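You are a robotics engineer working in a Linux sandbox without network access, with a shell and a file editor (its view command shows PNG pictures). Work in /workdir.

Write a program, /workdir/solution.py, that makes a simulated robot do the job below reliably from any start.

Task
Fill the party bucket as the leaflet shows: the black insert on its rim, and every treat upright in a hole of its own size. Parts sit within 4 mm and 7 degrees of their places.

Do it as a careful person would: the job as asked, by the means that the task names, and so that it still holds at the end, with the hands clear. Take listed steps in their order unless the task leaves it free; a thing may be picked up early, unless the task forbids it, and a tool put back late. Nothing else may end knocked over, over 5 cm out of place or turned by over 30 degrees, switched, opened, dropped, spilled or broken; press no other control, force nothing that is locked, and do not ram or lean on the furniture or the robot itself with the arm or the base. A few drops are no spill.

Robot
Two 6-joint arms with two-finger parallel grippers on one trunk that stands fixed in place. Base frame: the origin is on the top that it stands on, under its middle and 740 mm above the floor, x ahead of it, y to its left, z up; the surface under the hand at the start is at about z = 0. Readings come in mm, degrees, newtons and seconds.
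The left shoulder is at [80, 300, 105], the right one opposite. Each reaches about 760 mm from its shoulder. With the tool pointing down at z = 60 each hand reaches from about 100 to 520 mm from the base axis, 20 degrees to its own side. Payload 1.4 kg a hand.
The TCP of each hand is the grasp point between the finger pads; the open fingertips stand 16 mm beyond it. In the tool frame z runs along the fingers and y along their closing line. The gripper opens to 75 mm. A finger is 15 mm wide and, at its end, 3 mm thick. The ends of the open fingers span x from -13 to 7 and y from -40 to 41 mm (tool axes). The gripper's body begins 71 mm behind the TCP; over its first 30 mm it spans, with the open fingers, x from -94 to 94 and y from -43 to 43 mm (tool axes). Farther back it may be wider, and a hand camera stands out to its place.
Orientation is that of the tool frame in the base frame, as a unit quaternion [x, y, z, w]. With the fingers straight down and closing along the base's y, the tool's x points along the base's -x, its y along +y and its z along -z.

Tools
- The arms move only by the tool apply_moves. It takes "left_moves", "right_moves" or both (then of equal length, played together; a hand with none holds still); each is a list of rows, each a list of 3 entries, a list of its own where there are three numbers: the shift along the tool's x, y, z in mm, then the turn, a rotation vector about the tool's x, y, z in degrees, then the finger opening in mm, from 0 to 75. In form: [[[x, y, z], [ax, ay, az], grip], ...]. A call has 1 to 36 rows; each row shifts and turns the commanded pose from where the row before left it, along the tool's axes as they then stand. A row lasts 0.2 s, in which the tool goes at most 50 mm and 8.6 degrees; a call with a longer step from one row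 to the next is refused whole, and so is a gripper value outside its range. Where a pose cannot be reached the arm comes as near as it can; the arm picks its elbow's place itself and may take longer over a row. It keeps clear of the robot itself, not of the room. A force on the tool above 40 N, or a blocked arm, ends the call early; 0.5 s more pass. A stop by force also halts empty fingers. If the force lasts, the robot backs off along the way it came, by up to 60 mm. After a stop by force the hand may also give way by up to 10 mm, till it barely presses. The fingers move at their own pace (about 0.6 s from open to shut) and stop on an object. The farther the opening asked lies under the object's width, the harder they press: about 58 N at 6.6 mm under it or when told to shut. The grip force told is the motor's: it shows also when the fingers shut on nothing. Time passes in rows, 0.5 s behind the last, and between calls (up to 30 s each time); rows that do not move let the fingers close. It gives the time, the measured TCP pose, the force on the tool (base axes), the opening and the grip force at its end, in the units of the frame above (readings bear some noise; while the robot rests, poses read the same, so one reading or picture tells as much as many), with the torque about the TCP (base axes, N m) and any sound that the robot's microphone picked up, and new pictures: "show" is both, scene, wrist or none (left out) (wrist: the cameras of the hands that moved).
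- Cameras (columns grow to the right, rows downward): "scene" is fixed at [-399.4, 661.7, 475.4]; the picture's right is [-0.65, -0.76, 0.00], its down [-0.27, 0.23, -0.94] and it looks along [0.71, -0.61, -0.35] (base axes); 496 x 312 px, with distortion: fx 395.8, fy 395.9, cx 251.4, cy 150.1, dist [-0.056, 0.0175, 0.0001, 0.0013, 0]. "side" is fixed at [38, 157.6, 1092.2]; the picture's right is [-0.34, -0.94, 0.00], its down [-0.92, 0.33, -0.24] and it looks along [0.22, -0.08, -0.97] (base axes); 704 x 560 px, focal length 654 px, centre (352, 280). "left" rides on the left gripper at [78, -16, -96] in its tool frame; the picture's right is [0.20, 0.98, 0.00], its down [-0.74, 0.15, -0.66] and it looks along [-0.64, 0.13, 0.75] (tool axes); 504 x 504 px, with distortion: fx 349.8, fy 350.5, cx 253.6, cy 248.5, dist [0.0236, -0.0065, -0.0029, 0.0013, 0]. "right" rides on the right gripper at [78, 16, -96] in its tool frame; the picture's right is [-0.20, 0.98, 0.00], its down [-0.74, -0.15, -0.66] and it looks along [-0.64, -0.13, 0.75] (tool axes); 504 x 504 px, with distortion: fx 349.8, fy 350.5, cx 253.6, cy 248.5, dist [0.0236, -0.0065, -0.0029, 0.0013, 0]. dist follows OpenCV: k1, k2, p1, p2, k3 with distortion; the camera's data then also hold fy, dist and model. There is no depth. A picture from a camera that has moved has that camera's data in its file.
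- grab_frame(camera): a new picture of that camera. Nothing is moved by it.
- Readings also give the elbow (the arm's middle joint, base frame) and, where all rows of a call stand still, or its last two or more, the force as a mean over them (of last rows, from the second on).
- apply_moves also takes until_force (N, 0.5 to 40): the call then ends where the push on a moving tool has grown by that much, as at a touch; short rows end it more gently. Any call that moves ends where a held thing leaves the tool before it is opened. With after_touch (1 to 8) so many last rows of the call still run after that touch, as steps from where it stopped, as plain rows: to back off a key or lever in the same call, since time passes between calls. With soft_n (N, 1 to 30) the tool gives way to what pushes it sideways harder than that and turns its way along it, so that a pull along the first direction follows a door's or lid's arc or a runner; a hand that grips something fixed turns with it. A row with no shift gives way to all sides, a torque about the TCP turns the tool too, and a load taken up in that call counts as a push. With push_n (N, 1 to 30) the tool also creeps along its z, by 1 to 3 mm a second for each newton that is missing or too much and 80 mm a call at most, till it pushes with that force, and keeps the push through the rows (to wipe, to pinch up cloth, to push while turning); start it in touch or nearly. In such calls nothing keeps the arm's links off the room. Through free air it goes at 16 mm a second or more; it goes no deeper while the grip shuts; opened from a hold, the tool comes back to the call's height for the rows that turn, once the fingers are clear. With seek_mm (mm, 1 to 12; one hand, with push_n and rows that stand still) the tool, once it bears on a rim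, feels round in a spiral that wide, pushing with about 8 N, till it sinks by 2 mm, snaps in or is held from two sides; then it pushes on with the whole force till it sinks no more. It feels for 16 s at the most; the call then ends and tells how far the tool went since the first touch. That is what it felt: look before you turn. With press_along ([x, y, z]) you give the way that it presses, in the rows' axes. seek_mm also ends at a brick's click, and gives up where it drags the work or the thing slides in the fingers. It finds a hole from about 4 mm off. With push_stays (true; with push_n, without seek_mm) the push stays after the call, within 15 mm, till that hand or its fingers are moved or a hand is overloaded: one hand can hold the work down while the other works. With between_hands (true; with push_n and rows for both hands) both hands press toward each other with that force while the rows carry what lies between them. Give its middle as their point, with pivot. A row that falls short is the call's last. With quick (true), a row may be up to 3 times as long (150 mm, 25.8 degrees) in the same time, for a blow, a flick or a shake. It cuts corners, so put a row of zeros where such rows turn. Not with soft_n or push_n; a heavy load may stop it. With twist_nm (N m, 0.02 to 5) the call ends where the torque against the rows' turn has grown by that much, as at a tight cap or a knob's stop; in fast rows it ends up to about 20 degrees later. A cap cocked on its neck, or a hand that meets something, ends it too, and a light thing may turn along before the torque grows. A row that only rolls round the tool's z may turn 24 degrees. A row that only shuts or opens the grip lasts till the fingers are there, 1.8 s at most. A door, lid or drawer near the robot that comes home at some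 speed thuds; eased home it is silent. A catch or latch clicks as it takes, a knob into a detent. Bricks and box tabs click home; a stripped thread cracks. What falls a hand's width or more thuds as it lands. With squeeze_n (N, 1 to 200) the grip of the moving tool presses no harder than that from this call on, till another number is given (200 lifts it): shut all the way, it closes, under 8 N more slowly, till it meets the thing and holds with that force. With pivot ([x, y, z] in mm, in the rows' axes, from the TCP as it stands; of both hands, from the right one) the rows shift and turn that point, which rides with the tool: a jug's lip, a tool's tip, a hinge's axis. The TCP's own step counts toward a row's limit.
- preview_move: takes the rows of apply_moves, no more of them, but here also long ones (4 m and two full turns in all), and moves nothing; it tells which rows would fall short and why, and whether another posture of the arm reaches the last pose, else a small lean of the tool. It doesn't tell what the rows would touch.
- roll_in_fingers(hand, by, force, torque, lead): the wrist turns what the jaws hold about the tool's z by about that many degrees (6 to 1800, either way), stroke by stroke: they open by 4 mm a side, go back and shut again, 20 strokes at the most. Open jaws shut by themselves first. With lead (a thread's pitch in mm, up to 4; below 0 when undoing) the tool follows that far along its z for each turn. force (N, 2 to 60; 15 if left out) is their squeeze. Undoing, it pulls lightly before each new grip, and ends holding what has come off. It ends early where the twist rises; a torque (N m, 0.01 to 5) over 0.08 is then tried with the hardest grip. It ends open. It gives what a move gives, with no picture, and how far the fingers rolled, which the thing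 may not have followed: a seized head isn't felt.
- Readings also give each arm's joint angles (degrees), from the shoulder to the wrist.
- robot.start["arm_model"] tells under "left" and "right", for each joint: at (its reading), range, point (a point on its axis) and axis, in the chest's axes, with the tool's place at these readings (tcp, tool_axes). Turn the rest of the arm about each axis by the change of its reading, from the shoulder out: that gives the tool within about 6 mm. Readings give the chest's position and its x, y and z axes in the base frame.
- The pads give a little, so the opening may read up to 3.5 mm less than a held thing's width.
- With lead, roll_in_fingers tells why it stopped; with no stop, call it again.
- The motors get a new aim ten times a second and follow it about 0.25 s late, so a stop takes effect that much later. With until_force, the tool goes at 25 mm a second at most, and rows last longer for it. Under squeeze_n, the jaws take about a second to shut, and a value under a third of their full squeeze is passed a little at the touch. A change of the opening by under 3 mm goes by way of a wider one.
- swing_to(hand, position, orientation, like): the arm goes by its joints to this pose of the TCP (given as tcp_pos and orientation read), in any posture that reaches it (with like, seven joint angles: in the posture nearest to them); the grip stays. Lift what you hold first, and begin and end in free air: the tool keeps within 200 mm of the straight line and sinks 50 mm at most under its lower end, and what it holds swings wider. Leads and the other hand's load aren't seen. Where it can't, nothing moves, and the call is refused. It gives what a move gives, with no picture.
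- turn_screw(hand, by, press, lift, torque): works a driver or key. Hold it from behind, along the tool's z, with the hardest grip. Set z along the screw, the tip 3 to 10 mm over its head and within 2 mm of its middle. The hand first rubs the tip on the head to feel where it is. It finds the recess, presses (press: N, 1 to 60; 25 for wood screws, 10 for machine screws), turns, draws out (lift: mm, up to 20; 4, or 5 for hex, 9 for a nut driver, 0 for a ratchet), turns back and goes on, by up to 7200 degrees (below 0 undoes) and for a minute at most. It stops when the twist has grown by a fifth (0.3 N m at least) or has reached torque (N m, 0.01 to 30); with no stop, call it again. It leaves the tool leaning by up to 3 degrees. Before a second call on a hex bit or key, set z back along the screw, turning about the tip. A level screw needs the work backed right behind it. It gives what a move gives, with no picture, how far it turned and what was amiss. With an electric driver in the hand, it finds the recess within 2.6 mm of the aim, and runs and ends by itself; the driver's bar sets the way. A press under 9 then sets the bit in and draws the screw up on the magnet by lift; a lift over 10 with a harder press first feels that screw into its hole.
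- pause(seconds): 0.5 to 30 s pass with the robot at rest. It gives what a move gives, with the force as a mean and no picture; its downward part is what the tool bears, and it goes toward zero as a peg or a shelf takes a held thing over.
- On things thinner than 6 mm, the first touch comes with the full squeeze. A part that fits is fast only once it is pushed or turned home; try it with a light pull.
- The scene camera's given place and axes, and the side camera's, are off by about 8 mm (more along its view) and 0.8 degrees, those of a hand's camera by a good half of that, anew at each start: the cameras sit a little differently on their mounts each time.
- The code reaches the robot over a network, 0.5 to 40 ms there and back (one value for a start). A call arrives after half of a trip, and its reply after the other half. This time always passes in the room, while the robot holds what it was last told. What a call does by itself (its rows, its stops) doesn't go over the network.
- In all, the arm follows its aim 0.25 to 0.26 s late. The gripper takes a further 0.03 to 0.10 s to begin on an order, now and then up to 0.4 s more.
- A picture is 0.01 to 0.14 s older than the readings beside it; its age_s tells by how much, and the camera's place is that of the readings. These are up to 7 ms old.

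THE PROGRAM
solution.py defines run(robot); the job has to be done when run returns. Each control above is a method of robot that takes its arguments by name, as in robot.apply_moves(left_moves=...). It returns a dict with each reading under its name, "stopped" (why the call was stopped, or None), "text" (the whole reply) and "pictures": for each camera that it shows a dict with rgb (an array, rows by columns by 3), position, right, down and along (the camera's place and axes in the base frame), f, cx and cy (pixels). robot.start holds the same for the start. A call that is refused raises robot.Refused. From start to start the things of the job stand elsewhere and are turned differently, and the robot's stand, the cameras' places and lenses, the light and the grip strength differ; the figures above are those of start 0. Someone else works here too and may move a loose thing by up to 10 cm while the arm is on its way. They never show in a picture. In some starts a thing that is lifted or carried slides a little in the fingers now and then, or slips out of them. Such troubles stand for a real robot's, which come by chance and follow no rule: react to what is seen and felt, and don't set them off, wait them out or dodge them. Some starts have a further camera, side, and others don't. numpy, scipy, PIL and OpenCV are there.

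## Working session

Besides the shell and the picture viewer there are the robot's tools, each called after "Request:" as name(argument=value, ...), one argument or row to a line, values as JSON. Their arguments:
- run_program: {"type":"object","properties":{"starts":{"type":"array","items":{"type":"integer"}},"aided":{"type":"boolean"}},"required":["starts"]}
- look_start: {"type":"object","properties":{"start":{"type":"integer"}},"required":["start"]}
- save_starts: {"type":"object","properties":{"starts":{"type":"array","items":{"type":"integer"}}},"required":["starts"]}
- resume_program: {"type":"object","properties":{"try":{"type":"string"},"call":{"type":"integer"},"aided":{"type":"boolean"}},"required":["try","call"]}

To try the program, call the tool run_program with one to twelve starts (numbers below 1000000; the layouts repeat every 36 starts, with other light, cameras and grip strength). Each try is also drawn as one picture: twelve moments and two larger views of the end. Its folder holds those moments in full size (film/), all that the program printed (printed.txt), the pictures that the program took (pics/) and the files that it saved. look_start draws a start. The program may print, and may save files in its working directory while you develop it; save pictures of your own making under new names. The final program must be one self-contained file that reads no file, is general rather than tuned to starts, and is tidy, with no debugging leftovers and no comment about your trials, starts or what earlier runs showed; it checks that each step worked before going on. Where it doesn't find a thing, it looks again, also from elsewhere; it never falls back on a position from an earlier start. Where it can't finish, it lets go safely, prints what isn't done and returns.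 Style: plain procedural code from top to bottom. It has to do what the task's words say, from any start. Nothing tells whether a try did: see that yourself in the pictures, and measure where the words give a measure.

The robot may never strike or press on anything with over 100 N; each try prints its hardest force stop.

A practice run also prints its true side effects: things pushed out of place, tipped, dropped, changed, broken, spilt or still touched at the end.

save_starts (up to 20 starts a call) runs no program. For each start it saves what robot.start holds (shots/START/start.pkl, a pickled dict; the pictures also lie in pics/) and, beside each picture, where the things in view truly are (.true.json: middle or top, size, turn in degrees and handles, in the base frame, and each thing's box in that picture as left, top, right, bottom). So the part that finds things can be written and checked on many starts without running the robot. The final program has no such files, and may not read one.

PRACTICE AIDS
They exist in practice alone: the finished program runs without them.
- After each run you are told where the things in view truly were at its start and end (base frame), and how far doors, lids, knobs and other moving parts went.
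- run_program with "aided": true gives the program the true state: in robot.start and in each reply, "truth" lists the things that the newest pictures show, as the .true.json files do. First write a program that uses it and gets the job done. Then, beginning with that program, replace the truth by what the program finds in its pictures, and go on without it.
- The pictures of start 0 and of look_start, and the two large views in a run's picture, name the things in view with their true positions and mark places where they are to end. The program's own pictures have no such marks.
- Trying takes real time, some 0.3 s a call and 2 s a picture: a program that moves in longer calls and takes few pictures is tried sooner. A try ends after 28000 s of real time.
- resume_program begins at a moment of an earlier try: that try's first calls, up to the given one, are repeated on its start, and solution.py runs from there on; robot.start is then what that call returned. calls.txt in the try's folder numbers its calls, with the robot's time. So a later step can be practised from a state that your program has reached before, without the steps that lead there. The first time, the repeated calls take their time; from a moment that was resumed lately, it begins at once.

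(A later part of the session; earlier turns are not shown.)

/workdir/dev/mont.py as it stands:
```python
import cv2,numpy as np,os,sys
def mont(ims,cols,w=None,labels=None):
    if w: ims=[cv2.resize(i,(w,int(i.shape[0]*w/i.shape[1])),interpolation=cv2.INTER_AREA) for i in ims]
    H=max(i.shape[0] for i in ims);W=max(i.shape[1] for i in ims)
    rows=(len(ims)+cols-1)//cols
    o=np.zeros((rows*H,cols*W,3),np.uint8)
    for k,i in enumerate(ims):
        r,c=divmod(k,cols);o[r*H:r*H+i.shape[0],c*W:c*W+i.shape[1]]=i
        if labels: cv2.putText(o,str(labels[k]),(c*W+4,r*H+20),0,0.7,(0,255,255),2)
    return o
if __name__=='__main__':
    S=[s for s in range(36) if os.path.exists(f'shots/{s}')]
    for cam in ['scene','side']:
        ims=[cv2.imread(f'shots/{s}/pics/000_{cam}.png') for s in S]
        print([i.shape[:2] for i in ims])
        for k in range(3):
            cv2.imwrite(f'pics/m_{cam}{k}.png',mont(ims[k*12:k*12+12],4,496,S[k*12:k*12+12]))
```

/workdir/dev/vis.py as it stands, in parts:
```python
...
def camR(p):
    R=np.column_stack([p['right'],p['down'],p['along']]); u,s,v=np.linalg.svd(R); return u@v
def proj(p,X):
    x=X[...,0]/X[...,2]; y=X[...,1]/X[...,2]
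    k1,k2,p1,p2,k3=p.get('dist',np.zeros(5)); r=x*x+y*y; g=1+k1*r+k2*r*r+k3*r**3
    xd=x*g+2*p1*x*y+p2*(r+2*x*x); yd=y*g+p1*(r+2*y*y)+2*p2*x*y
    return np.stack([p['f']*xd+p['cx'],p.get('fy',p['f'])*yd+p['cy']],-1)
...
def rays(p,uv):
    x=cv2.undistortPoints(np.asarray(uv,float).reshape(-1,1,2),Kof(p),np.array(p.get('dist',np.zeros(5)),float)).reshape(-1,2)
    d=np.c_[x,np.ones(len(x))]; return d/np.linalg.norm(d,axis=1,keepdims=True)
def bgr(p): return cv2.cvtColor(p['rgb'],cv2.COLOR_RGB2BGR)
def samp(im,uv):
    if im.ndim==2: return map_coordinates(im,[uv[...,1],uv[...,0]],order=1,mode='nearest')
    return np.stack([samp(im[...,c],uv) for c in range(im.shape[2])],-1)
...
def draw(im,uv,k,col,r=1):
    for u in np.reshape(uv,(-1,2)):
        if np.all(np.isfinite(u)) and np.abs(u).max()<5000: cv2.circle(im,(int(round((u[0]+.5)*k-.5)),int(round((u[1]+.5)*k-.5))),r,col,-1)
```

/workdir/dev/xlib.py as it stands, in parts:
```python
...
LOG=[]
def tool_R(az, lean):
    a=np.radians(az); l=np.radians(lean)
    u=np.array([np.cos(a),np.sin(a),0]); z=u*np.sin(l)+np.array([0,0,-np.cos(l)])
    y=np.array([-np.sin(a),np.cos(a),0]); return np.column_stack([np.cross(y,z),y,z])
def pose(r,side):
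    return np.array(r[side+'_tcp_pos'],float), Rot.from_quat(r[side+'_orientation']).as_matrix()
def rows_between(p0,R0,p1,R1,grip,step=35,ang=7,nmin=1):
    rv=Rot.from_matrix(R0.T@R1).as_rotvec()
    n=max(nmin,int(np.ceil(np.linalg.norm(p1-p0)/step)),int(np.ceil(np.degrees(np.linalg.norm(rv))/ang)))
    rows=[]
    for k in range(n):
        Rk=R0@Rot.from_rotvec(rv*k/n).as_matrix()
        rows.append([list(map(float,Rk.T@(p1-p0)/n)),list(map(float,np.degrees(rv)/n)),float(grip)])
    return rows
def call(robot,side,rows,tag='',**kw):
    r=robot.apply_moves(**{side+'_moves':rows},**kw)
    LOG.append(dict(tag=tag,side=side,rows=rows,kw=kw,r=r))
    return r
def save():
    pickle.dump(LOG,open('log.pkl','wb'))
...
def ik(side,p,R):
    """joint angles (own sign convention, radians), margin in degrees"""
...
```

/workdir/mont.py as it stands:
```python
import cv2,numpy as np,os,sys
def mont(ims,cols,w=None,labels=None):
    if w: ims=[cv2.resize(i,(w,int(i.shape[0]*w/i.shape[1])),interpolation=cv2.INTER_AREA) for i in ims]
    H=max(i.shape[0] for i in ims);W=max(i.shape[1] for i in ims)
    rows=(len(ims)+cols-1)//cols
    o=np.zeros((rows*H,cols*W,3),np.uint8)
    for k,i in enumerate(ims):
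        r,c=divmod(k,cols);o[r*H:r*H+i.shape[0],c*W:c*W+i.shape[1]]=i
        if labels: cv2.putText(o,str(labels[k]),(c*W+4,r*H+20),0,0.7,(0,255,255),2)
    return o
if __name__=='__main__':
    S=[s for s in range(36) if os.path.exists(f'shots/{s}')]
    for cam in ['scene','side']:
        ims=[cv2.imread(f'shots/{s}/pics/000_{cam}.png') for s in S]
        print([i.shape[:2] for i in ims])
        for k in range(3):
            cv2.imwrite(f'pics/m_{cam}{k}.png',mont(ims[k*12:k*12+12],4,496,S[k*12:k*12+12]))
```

View /workdir/pics/z.png

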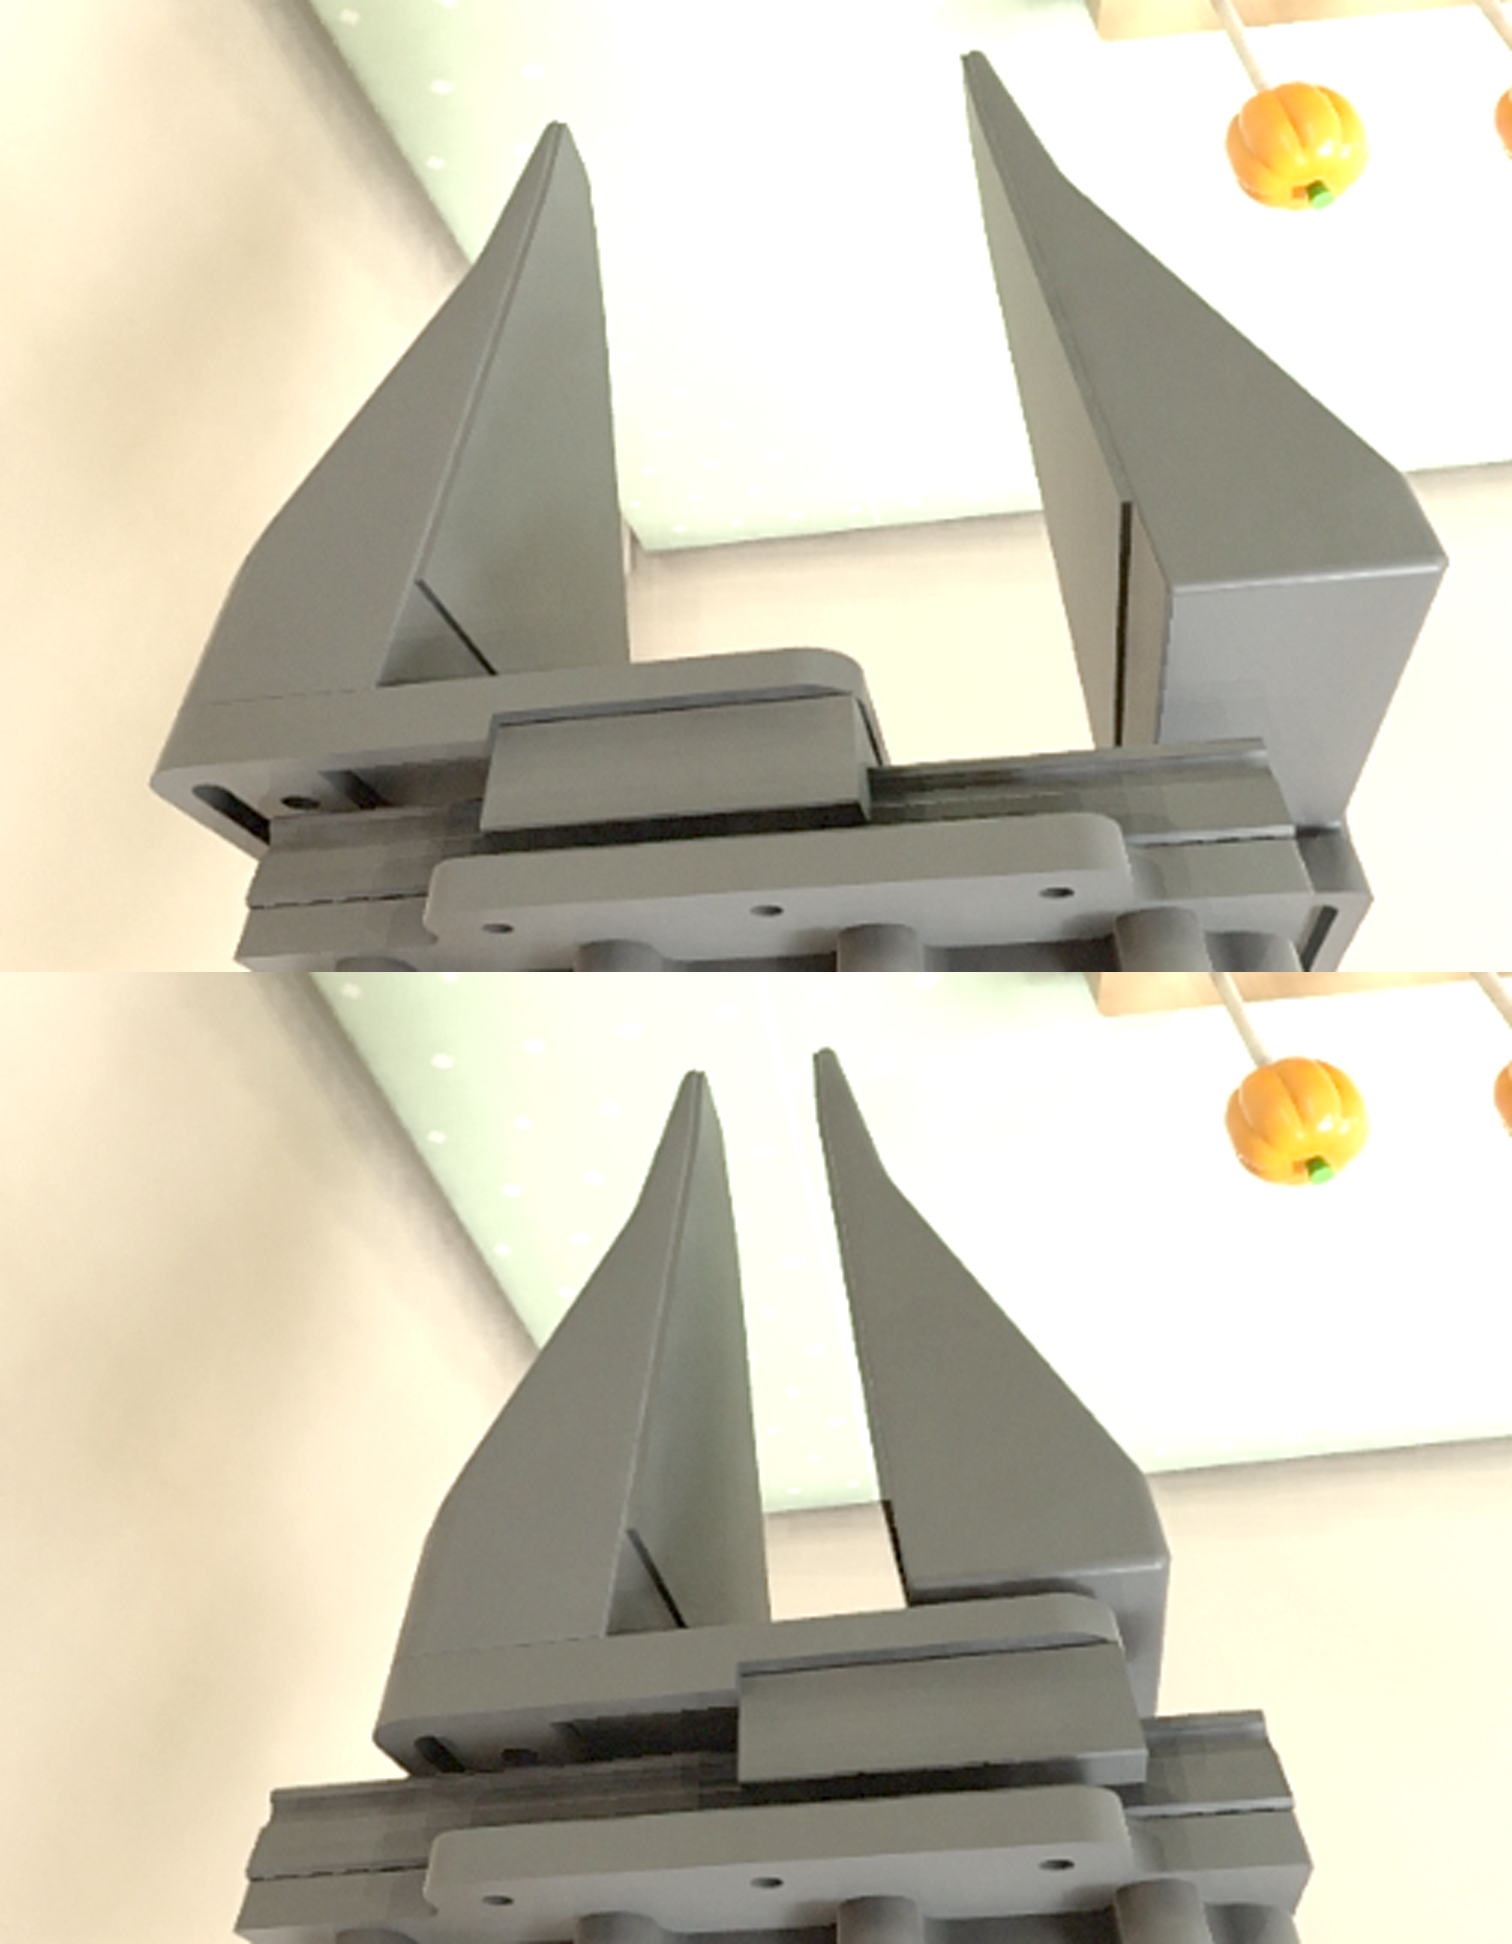

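```bash
cd /workdir && python3 - <<'E'
import sys; sys.path.insert(0,'dev')
from vis import *
from xlib import *
L=pickle.load(open('runs/005_start2/log.pkl','rb'))
V=[e for e in L if e['tag']=='fing' and e['side']=='right']
p=V[1]['r']['pictures']['right'];pr,Rr=pose(V[1]['r'],'right');Rtc=Rr.T@camR(p);c=Rr.T@(p['position']-pr)
pts={'tipo':(1,983,54,834,1051),'tipi':(1,963,58,814,1054),'kink':(1,1062,177,889,1178),'sh':(1,1405,474,1143,1474),'bo':(1,1448,563,1170,1557),'bi':(1,1172,590,912,1582),
'tipo-':(-1,548,125,685,1076),'tipi-':(-1,567,124,706,1072),'back-':(-1,589,185,721,1127),'kink-':(-1,478,262,637,1208),'sh-':(-1,258,545,442,1507),'car-':(-1,150,783,372,1735),'car2-':(-1,860,665,1112,1612),'slot-':(-1,418,581,630,1531)}
for k,(s,a,b,cc,d) in pts.items():
    r=rays(p,[[(a+.5)/3-.5,(b+.5)/3-.5+180],[(cc+.5)/3-.5,(d-972+.5)/3-.5+180]])@Rtc.T
    o=[c-[0,s*55.1/2,0],c-[0,s*14.8/2,0]]
    A=sum(np.eye(3)-np.outer(x,x) for x in r);B=sum((np.eye(3)-np.outer(x,x))@y for x,y in zip(r,o))
    print(k,np.linalg.solve(A,B))
E
cat > dev/x3.py <<'E'
def run(robot):
    st=robot.start
    cmd={s:pose(st,s) for s in ('left','right')}
    def go(side,p,az,lean,grip=75,show='wrist',tag='',**kw):
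        p=np.array(p,float);R=tool_R(az,lean)
        print(tag,ik(side,p,R))
        rows=rows_between(*cmd[side],p,R,grip)
        rows+=[[[0,0,0],[0,0,0],grip]]*2
        r=call(robot,side,rows,tag,show=show,**kw); cmd[side]=(p,R)
        LOG[-1]['cmd']=(p,R)
        if 'reach' in r['text'] or r['stopped']: print(tag,r['text']); cmd[side]=pose(r,side)
        return r
    go('left',(330,300,230),0,30,show='none')
    go('left',(330,130,230),0,30,grip=36,show='none')
    go('right',(330,-250,230),30,35,show='none')
    go('right',(300,-100,290),80,55,tag='a',grip=0)
    go('left',(330,130,230),-70,40,grip=36,show='none')
    go('right',(300,-100,290),80,55,tag='b',grip=0)
    go('left',(330,130,230),30,35,grip=36,show='none')
    go('right',(300,-100,290),80,55,tag='c',grip=0)
    save()
E
cat dev/xlib.py dev/x3.py > solution.py
```

```text
tipo [-4.27  1.06 25.28]
tipi [-3.89 -1.66 24.72]
kink [-5.88  6.01 -0.28]
sh [ -3.37  23.23 -44.84]
bo [ -4.93  23.53 -51.57]
bi [ -4.09   3.29 -51.99]
tipo- [-4.7  -5.36 26.51]
tipi- [-3.77 -2.   24.9 ]
back- [-13.8   -2.05  24.23]
kink- [-3.14 -9.25 -2.1 ]
sh- [ -8.28 -27.95 -35.88]
car- [ -6.32 -27.63 -58.83]
car2- [ -7.82  33.3  -53.96]
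slot- [ -3.93  -6.26 -44.27]
```

Request:
run_program(
  starts=[2],
)

```text
start 2: the program ran to its end; ended at 18 s after 8 calls; force stops 0; side effects: none; picture: runs/006_start2/film.png
truly, at the start (base frame, mm): party bucket middle [318.0, 125.0, 72.0], turned -180.0 degrees; treat insert middle [336.0, 354.0, 25.0], turned -72.0 degrees; sweet tube middle [355.0, -19.0, 45.0], turned 53.0 degrees; sweet tube middle [350.0, -77.0, 45.0], turned 90.0 degrees; sweet tube middle [345.0, -135.0, 45.0], turned 127.0 degrees; sweet tube middle [340.0, -192.0, 45.0], turned 164.0 degrees; bubble tube middle [291.0, -14.0, 43.0], turned -95.0 degrees; bubble tube middle [286.0, -71.0, 43.0], turned -58.0 degrees; bubble tube middle [281.0, -129.0, 43.0], turned -21.0 degrees; bubble tube middle [276.0, -187.0, 43.0], turned 16.0 degrees; pumpkin lollipop middle [418.0, -26.0, 54.0], turned -159.0 degrees; pumpkin lollipop middle [414.0, -84.0, 54.0], turned -122.0 degrees; pumpkin lollipop middle [410.0, -141.0, 54.0], turned -85.0 degrees; pumpkin lollipop middle [405.0, -198.0, 54.0], turned -48.0 degrees; ball of twine middle [255.0, -286.0, 36.0], turned -85.0 degrees; leaflet middle [593.0, 396.0, 133.0], turned -98.0 degrees
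truly, at the end (base frame, mm): party bucket middle [318.0, 125.0, 72.0], turned -180.0 degrees; treat insert middle [336.0, 354.0, 25.0], turned -72.0 degrees; sweet tube middle [355.0, -19.0, 45.0], turned 53.0 degrees; sweet tube middle [350.0, -77.0, 45.0], turned 90.0 degrees; sweet tube middle [345.0, -135.0, 45.0], turned 127.0 degrees; sweet tube middle [340.0, -192.0, 45.0], turned 164.0 degrees; bubble tube middle [291.0, -14.0, 43.0], turned -95.0 degrees; bubble tube middle [286.0, -71.0, 43.0], turned -58.0 degrees; bubble tube middle [281.0, -129.0, 43.0], turned -21.0 degrees; bubble tube middle [276.0, -187.0, 43.0], turned 16.0 degrees; pumpkin lollipop middle [418.0, -26.0, 54.0], turned -159.0 degrees; pumpkin lollipop middle [414.0, -84.0, 54.0], turned -122.0 degrees; pumpkin lollipop middle [410.0, -141.0, 54.0], turned -85.0 degrees; pumpkin lollipop middle [405.0, -198.0, 54.0], turned -48.0 degrees; treat block middle [347.0, -106.0, 13.0], turned -95.0 degrees; ball of twine middle [255.0, -286.0, 36.0], turned -85.0 degrees
 (array([  0.  , -14.04,  94.69,  69.35,   0.  ,  -0.  ]), np.float64(18.6534233568414))
 (array([-37.08,  -0.64,  82.46,  73.45,  17.55,  33.2 ]), np.float64(14.551472305456358))
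 (array([  5.31, -16.21,  97.75,  65.99,  13.86,  20.63]), np.float64(22.00575614394687))
a (array([ 22.34, -10.97,  87.34,  66.26,  43.8 ,  42.18]), np.float64(21.744278311038897))
 (array([-22.45,  -6.46,  91.07,  65.86, -28.31, -39.94]), np.float64(22.13726456790306))
b (array([ 22.34, -10.97,  87.34,  66.26,  43.8 ,  42.18]), np.float64(21.744278311038897))
 (array([-42.41,   6.01,  75.31,  86.74,  33.14,  68.84]), np.float64(1.2641322108361095))
c (array([ 22.34, -10.97,  87.34,  66.26,  43.8 ,  42.18]), np.float64(21.744278311038897))
```

```bash
cd /workdir && python3 - <<'E'
import sys; sys.path.insert(0,'dev')
from vis import *
from xlib import *
from mont import mont
L=pickle.load(open('runs/006_start2/log.pkl','rb'))
ims=[]
for e in L:
    if e['tag']:
        ims.append((255*(bgr(e['r']['pictures']['right'])/255.)**.6).astype(np.uint8)[::-1,::-1])
cv2.imwrite('pics/z.png',mont(ims,3,660))
E
```

```text
(no output)
```

View /workdir/pics/z.png

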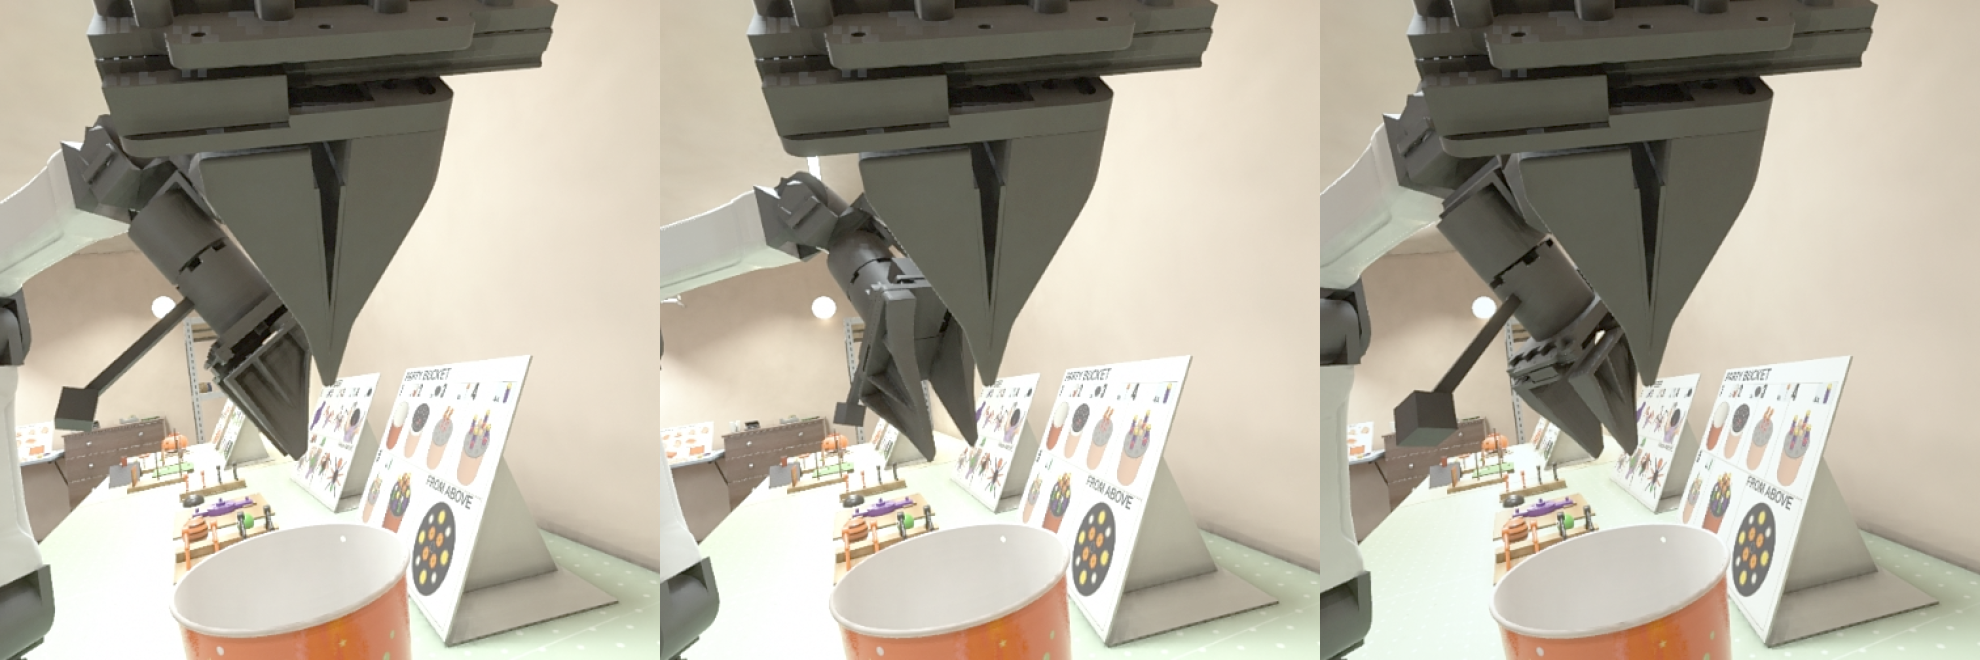

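```bash
cd /workdir && cat > dev/fing.py <<'E'
import sys,os; sys.path.insert(0,'dev')
from vis import *
from xlib import *
from mont import mont
V0=np.array([[2,3,16],[1,7.6,-8],[1,25.5,-47],[1,25.5,-56],[2,0,16],[-9,0,16],[-60,0,-50.]])
SEG=[(0,1,10),(1,2,14),(2,3,3),(4,0,1),(5,4,3),(6,5,18)]
def pts(V,gap):
    P=[];T=[]
    for s in (1,-1):
        W=(V+[0,gap/2,0])*[1,s,1]
        for a,b,n in SEG:
            f=(np.arange(n)+.5)/n
            if a==6: f=.3+.7*f
            P.append(W[a]+f[:,None]*(W[b]-W[a])); T.append(np.tile(s*(W[b]-W[a])/np.linalg.norm(W[b]-W[a]),(n,1)))
    return np.vstack(P),np.vstack(T)
groups=[]
NOM={}
def item(r,side):
    p=r['pictures'][side]; pr,Rr=pose(r,side)
    NOM.setdefault(side,[]).append((Rr.T@camR(p),Rr.T@(p['position']-pr)))
    return dict(p=p,gap=r[side+'_finger_gap'],lum=np.sqrt(cv2.GaussianBlur(p['rgb'].astype(np.float32).mean(2),(0,0),.6)))
for s in range(36):
    if not os.path.exists(f'shots/{s}'): continue
    st=pickle.load(open(f'shots/{s}/start.pkl','rb'))
    for side in ('left','right'):
        it=[item(st,side)]
        if s in (1,2,4,6):
            L=pickle.load(open(f'runs/005_start{s}/log.pkl','rb'))
            it+=[item(e['r'],side) for e in L if e['tag']=='fing' and e['side']==side and e['r'][side+'_finger_gap']>50]
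            it+=[item(e['r'],side) for e in L if e['tag']=='fing' and e['side']==side and 30<e['r'][side+'_finger_gap']<50]
        groups.append(dict(s=s,side=side,it=it,x=np.zeros(6)))
for k in NOM: NOM[k]=(Rot.from_matrix([a for a,b in NOM[k]]).mean().as_matrix(),np.mean([b for a,b in NOM[k]],0)); print(k,NOM[k],Rot.from_matrix(NOM[k][0]).as_rotvec(degrees=True))
def uvof(g,it,V,x):
    R,c=NOM[g['side']]; R=Rot.from_rotvec(np.radians(x[3:])).as_matrix()@R
    P,T=pts(V,it['gap']); u=proj(it['p'],(P-c-x[:3])@R); t=proj(it['p'],(P+.1*T-c-x[:3])@R)-u; t/=np.linalg.norm(t,axis=1,keepdims=True)
    return u,np.c_[t[:,1],-t[:,0]]
V=V0.copy(); S=np.r_[3,3,3,.4,.4,.4]
for it_n,rng in enumerate((25,20,15,10,6,4,3,3,2,2,2,2)):
    n=21+6*len(groups); A=np.zeros((n,n)); b=np.zeros(n); allr=[]
    for k,g in enumerate(groups):
        rr=[]
        for it in g['it']:
            u,nn=uvof(g,it,V,g['x']); s=np.arange(-rng-1,rng+1.01,.5)
            pr=samp(it['lum'],u[:,None]+s[None,:,None]*nn[:,None]); gr=(pr[:,4:]-pr[:,:-4])*(pr[:,:-4]<11); s=s[2:-2]
            i=np.clip(gr.argmax(1),1,len(s)-2); a,bb,c=[gr[np.arange(len(i)),i+j] for j in (-1,0,1)]
            off=s[i]+.5*np.clip((a-c)/(2*(a-2*bb+c)-1e-9),-1,1)
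            ok=(bb>.7)&(u.min(1)>3)&(u.max(1)<500)
            w=ok/(1+(off/(rng/4))**2)/.5**2/(1+rng/4)
            J=[]
            for j in range(21): J.append(((uvof(g,it,V+.01*np.eye(21)[j].reshape(7,3),g['x'])[0]-u)*nn).sum(1)/.01*(it_n>2))
            for j in range(6): J.append(((uvof(g,it,V,g['x']+.01*np.eye(6)[j])[0]-u)*nn).sum(1)/.01)
            J=np.array(J).T; idx=np.r_[0:21,21+6*k:27+6*k]
            A[np.ix_(idx,idx)]+=J.T@(w[:,None]*J); b[idx]+=J.T@(w*off); rr+=list(np.abs(off[ok]))
        idx=np.r_[21+6*k:27+6*k]; A[idx,idx]+=1/S**2; b[idx]-=g['x']/S**2; g['med']=np.median(rr)
    sv=np.full((7,3),4.); sv[3,2]=sv[6,2]=.01; sv=sv.ravel()
    A[np.arange(21),np.arange(21)]+=1/sv**2; b[:21]-=(V-V0).ravel()/sv**2
    d=np.linalg.solve(A,b); V=V+d[:21].reshape(7,3)
    for k,g in enumerate(groups): g['x']=g['x']+d[21+6*k:27+6*k]
print(V, np.round([g['med'] for g in groups],2))
X=np.array([g['x'] for g in groups]);print(X[::2].mean(0),X[1::2].mean(0),X.std(0))
for g in groups:
    if g['s'] in (1,2,4,6): print(g['s'],g['side'],g['x'])
ims=[]
for g in groups[4:6]:
    it=g['it'][2]; im=cv2.resize(bgr(it['p'])[170:],None,fx=2,fy=2); draw(im,uvof(g,it,V,g['x'])[0]-[0,170],2,(0,255,0)); ims.append(im)
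cv2.imwrite('pics/z.png',mont(ims,2))
E
python3 dev/fing.py
```

```text
left (array([[ 0.2 , -0.74, -0.64],
       [ 0.98,  0.15,  0.13],
       [-0.  , -0.66,  0.75]]), array([ 78.2 , -16.35, -96.82])) [-34.36 -27.92  74.73]
right (array([[-0.2 , -0.74, -0.64],
       [ 0.98, -0.15, -0.13],
       [ 0.  , -0.66,  0.75]]), array([ 78.25,  16.05, -95.37])) [-29.49 -36.25  96.83]
[[  5.58   2.89  14.67]
 [  5.74   7.55 -11.82]
 [  5.64  22.97 -48.51]
 [  1.27  27.56 -56.  ]
 [  5.88   0.44  16.45]
 [ -7.12  -0.18  14.27]
 [-64.59   3.03 -50.  ]] [0.14 0.08 0.15 0.13 0.22 0.15 0.21 0.09 0.21 0.15 0.13 0.1  0.13 0.17 0.08 0.1  0.15 0.09 0.1  0.09 0.09 0.1  0.1  0.1  0.15 0.1  0.09 0.09 0.11 0.16 0.08 0.1  0.14
 0.1  0.09 0.13 0.1  0.11 0.12 0.08 0.1  0.1  0.09 0.12 0.1  0.09 0.13 0.1  0.14 0.09 0.08 0.1  0.12 0.1  0.06 0.1  0.15 0.1  0.12 0.09 0.09 0.09 0.11 0.09 0.17 0.11
 0.12 0.1 ]
[-0.32  1.07  0.36 -0.01  0.01 -0.02] [ 0.09  0.25 -0.32 -0.1  -0.02 -0.1 ] [3.75 3.   3.63 0.29 0.27 0.2 ]
1 left [ 2.18  3.14 -1.49 -0.33  0.07 -0.26]
1 right [ 6.12 -6.   -2.05 -0.31 -0.43 -0.14]
2 left [-8.07 -0.17  3.05 -0.36  0.48 -0.1 ]
2 right [ 8.19  0.79 -8.36 -0.07 -0.18 -0.22]
4 left [ 0.32 -2.82  6.87 -0.2  -0.37  0.07]
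4 right [ 3.52  3.2  -1.77 -0.94 -0.23 -0.04]
6 left [ 1.45 -3.01 -0.06 -0.09  0.37  0.12]
6 right [ 3.33  1.56  1.08  0.04  0.18 -0.2 ]
```

View /workdir/pics/z.png

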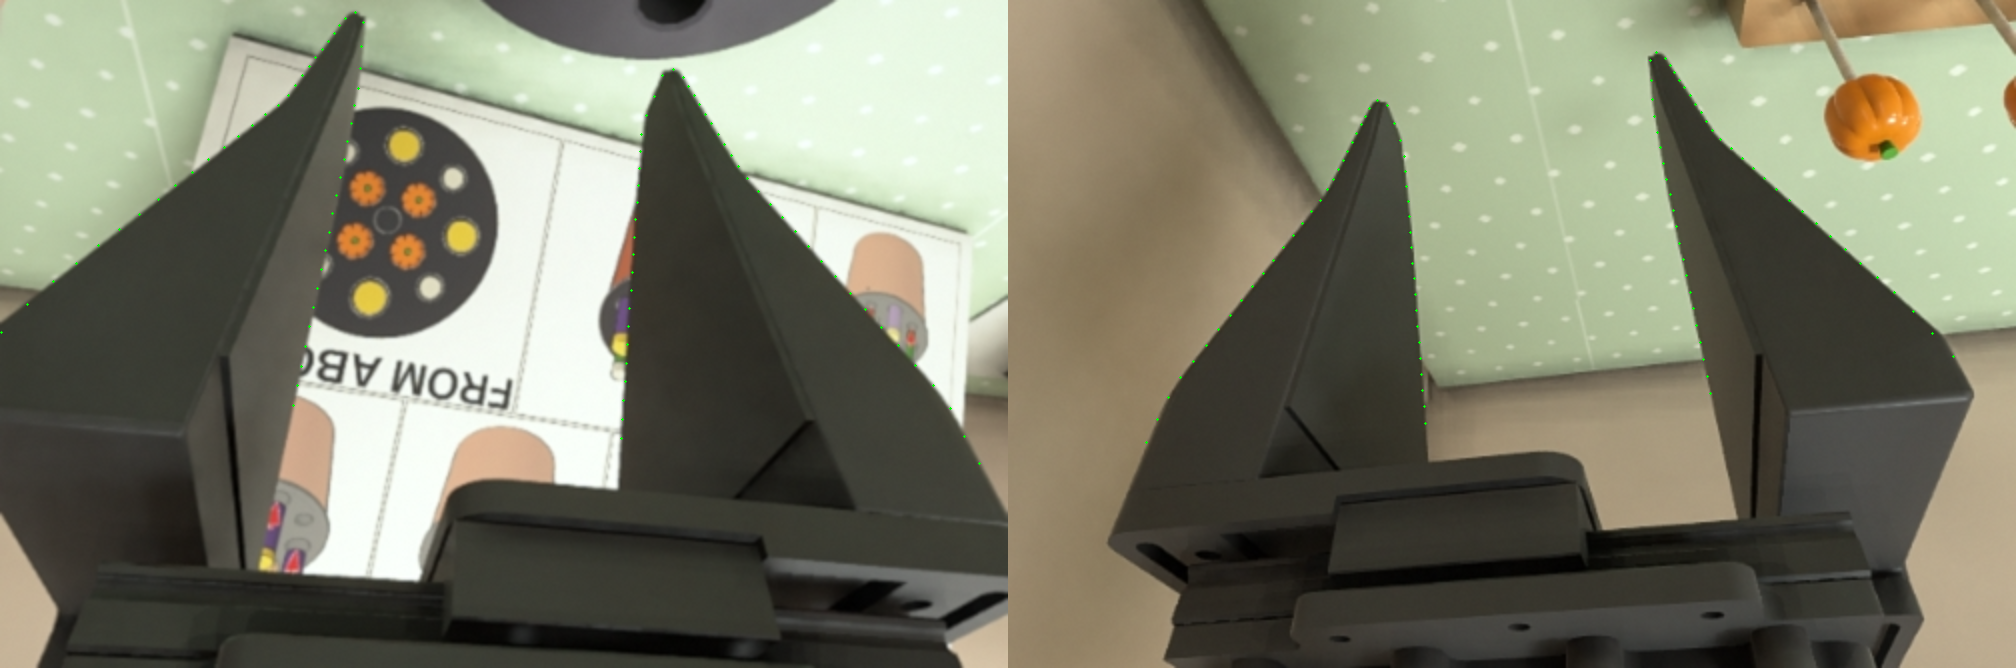

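```bash
cd /workdir && python3 - <<'E'
import sys; sys.path.insert(0,'dev')
from vis import *
from xlib import *
L=pickle.load(open('runs/005_start2/log.pkl','rb'))
V=[e for e in L if e['tag']=='view' and e['side']=='right']
def z(im,x0,y0,x1,y1,k): return cv2.resize(np.ascontiguousarray(im[y0:y1,x0:x1][::-1,::-1]),None,fx=k,fy=k,interpolation=cv2.INTER_CUBIC)
a=z(bgr(V[7]['r']['pictures']['right']),30,0,480,270,4)
L=pickle.load(open('runs/006_start2/log.pkl','rb'))
b=z(bgr([e for e in L if e['tag']=='a'][0]['r']['pictures']['right']),170,0,395,120,8)
cv2.imwrite('pics/z.png',np.vstack([a,b[:700]]))
E
```

```text
(no output)
```

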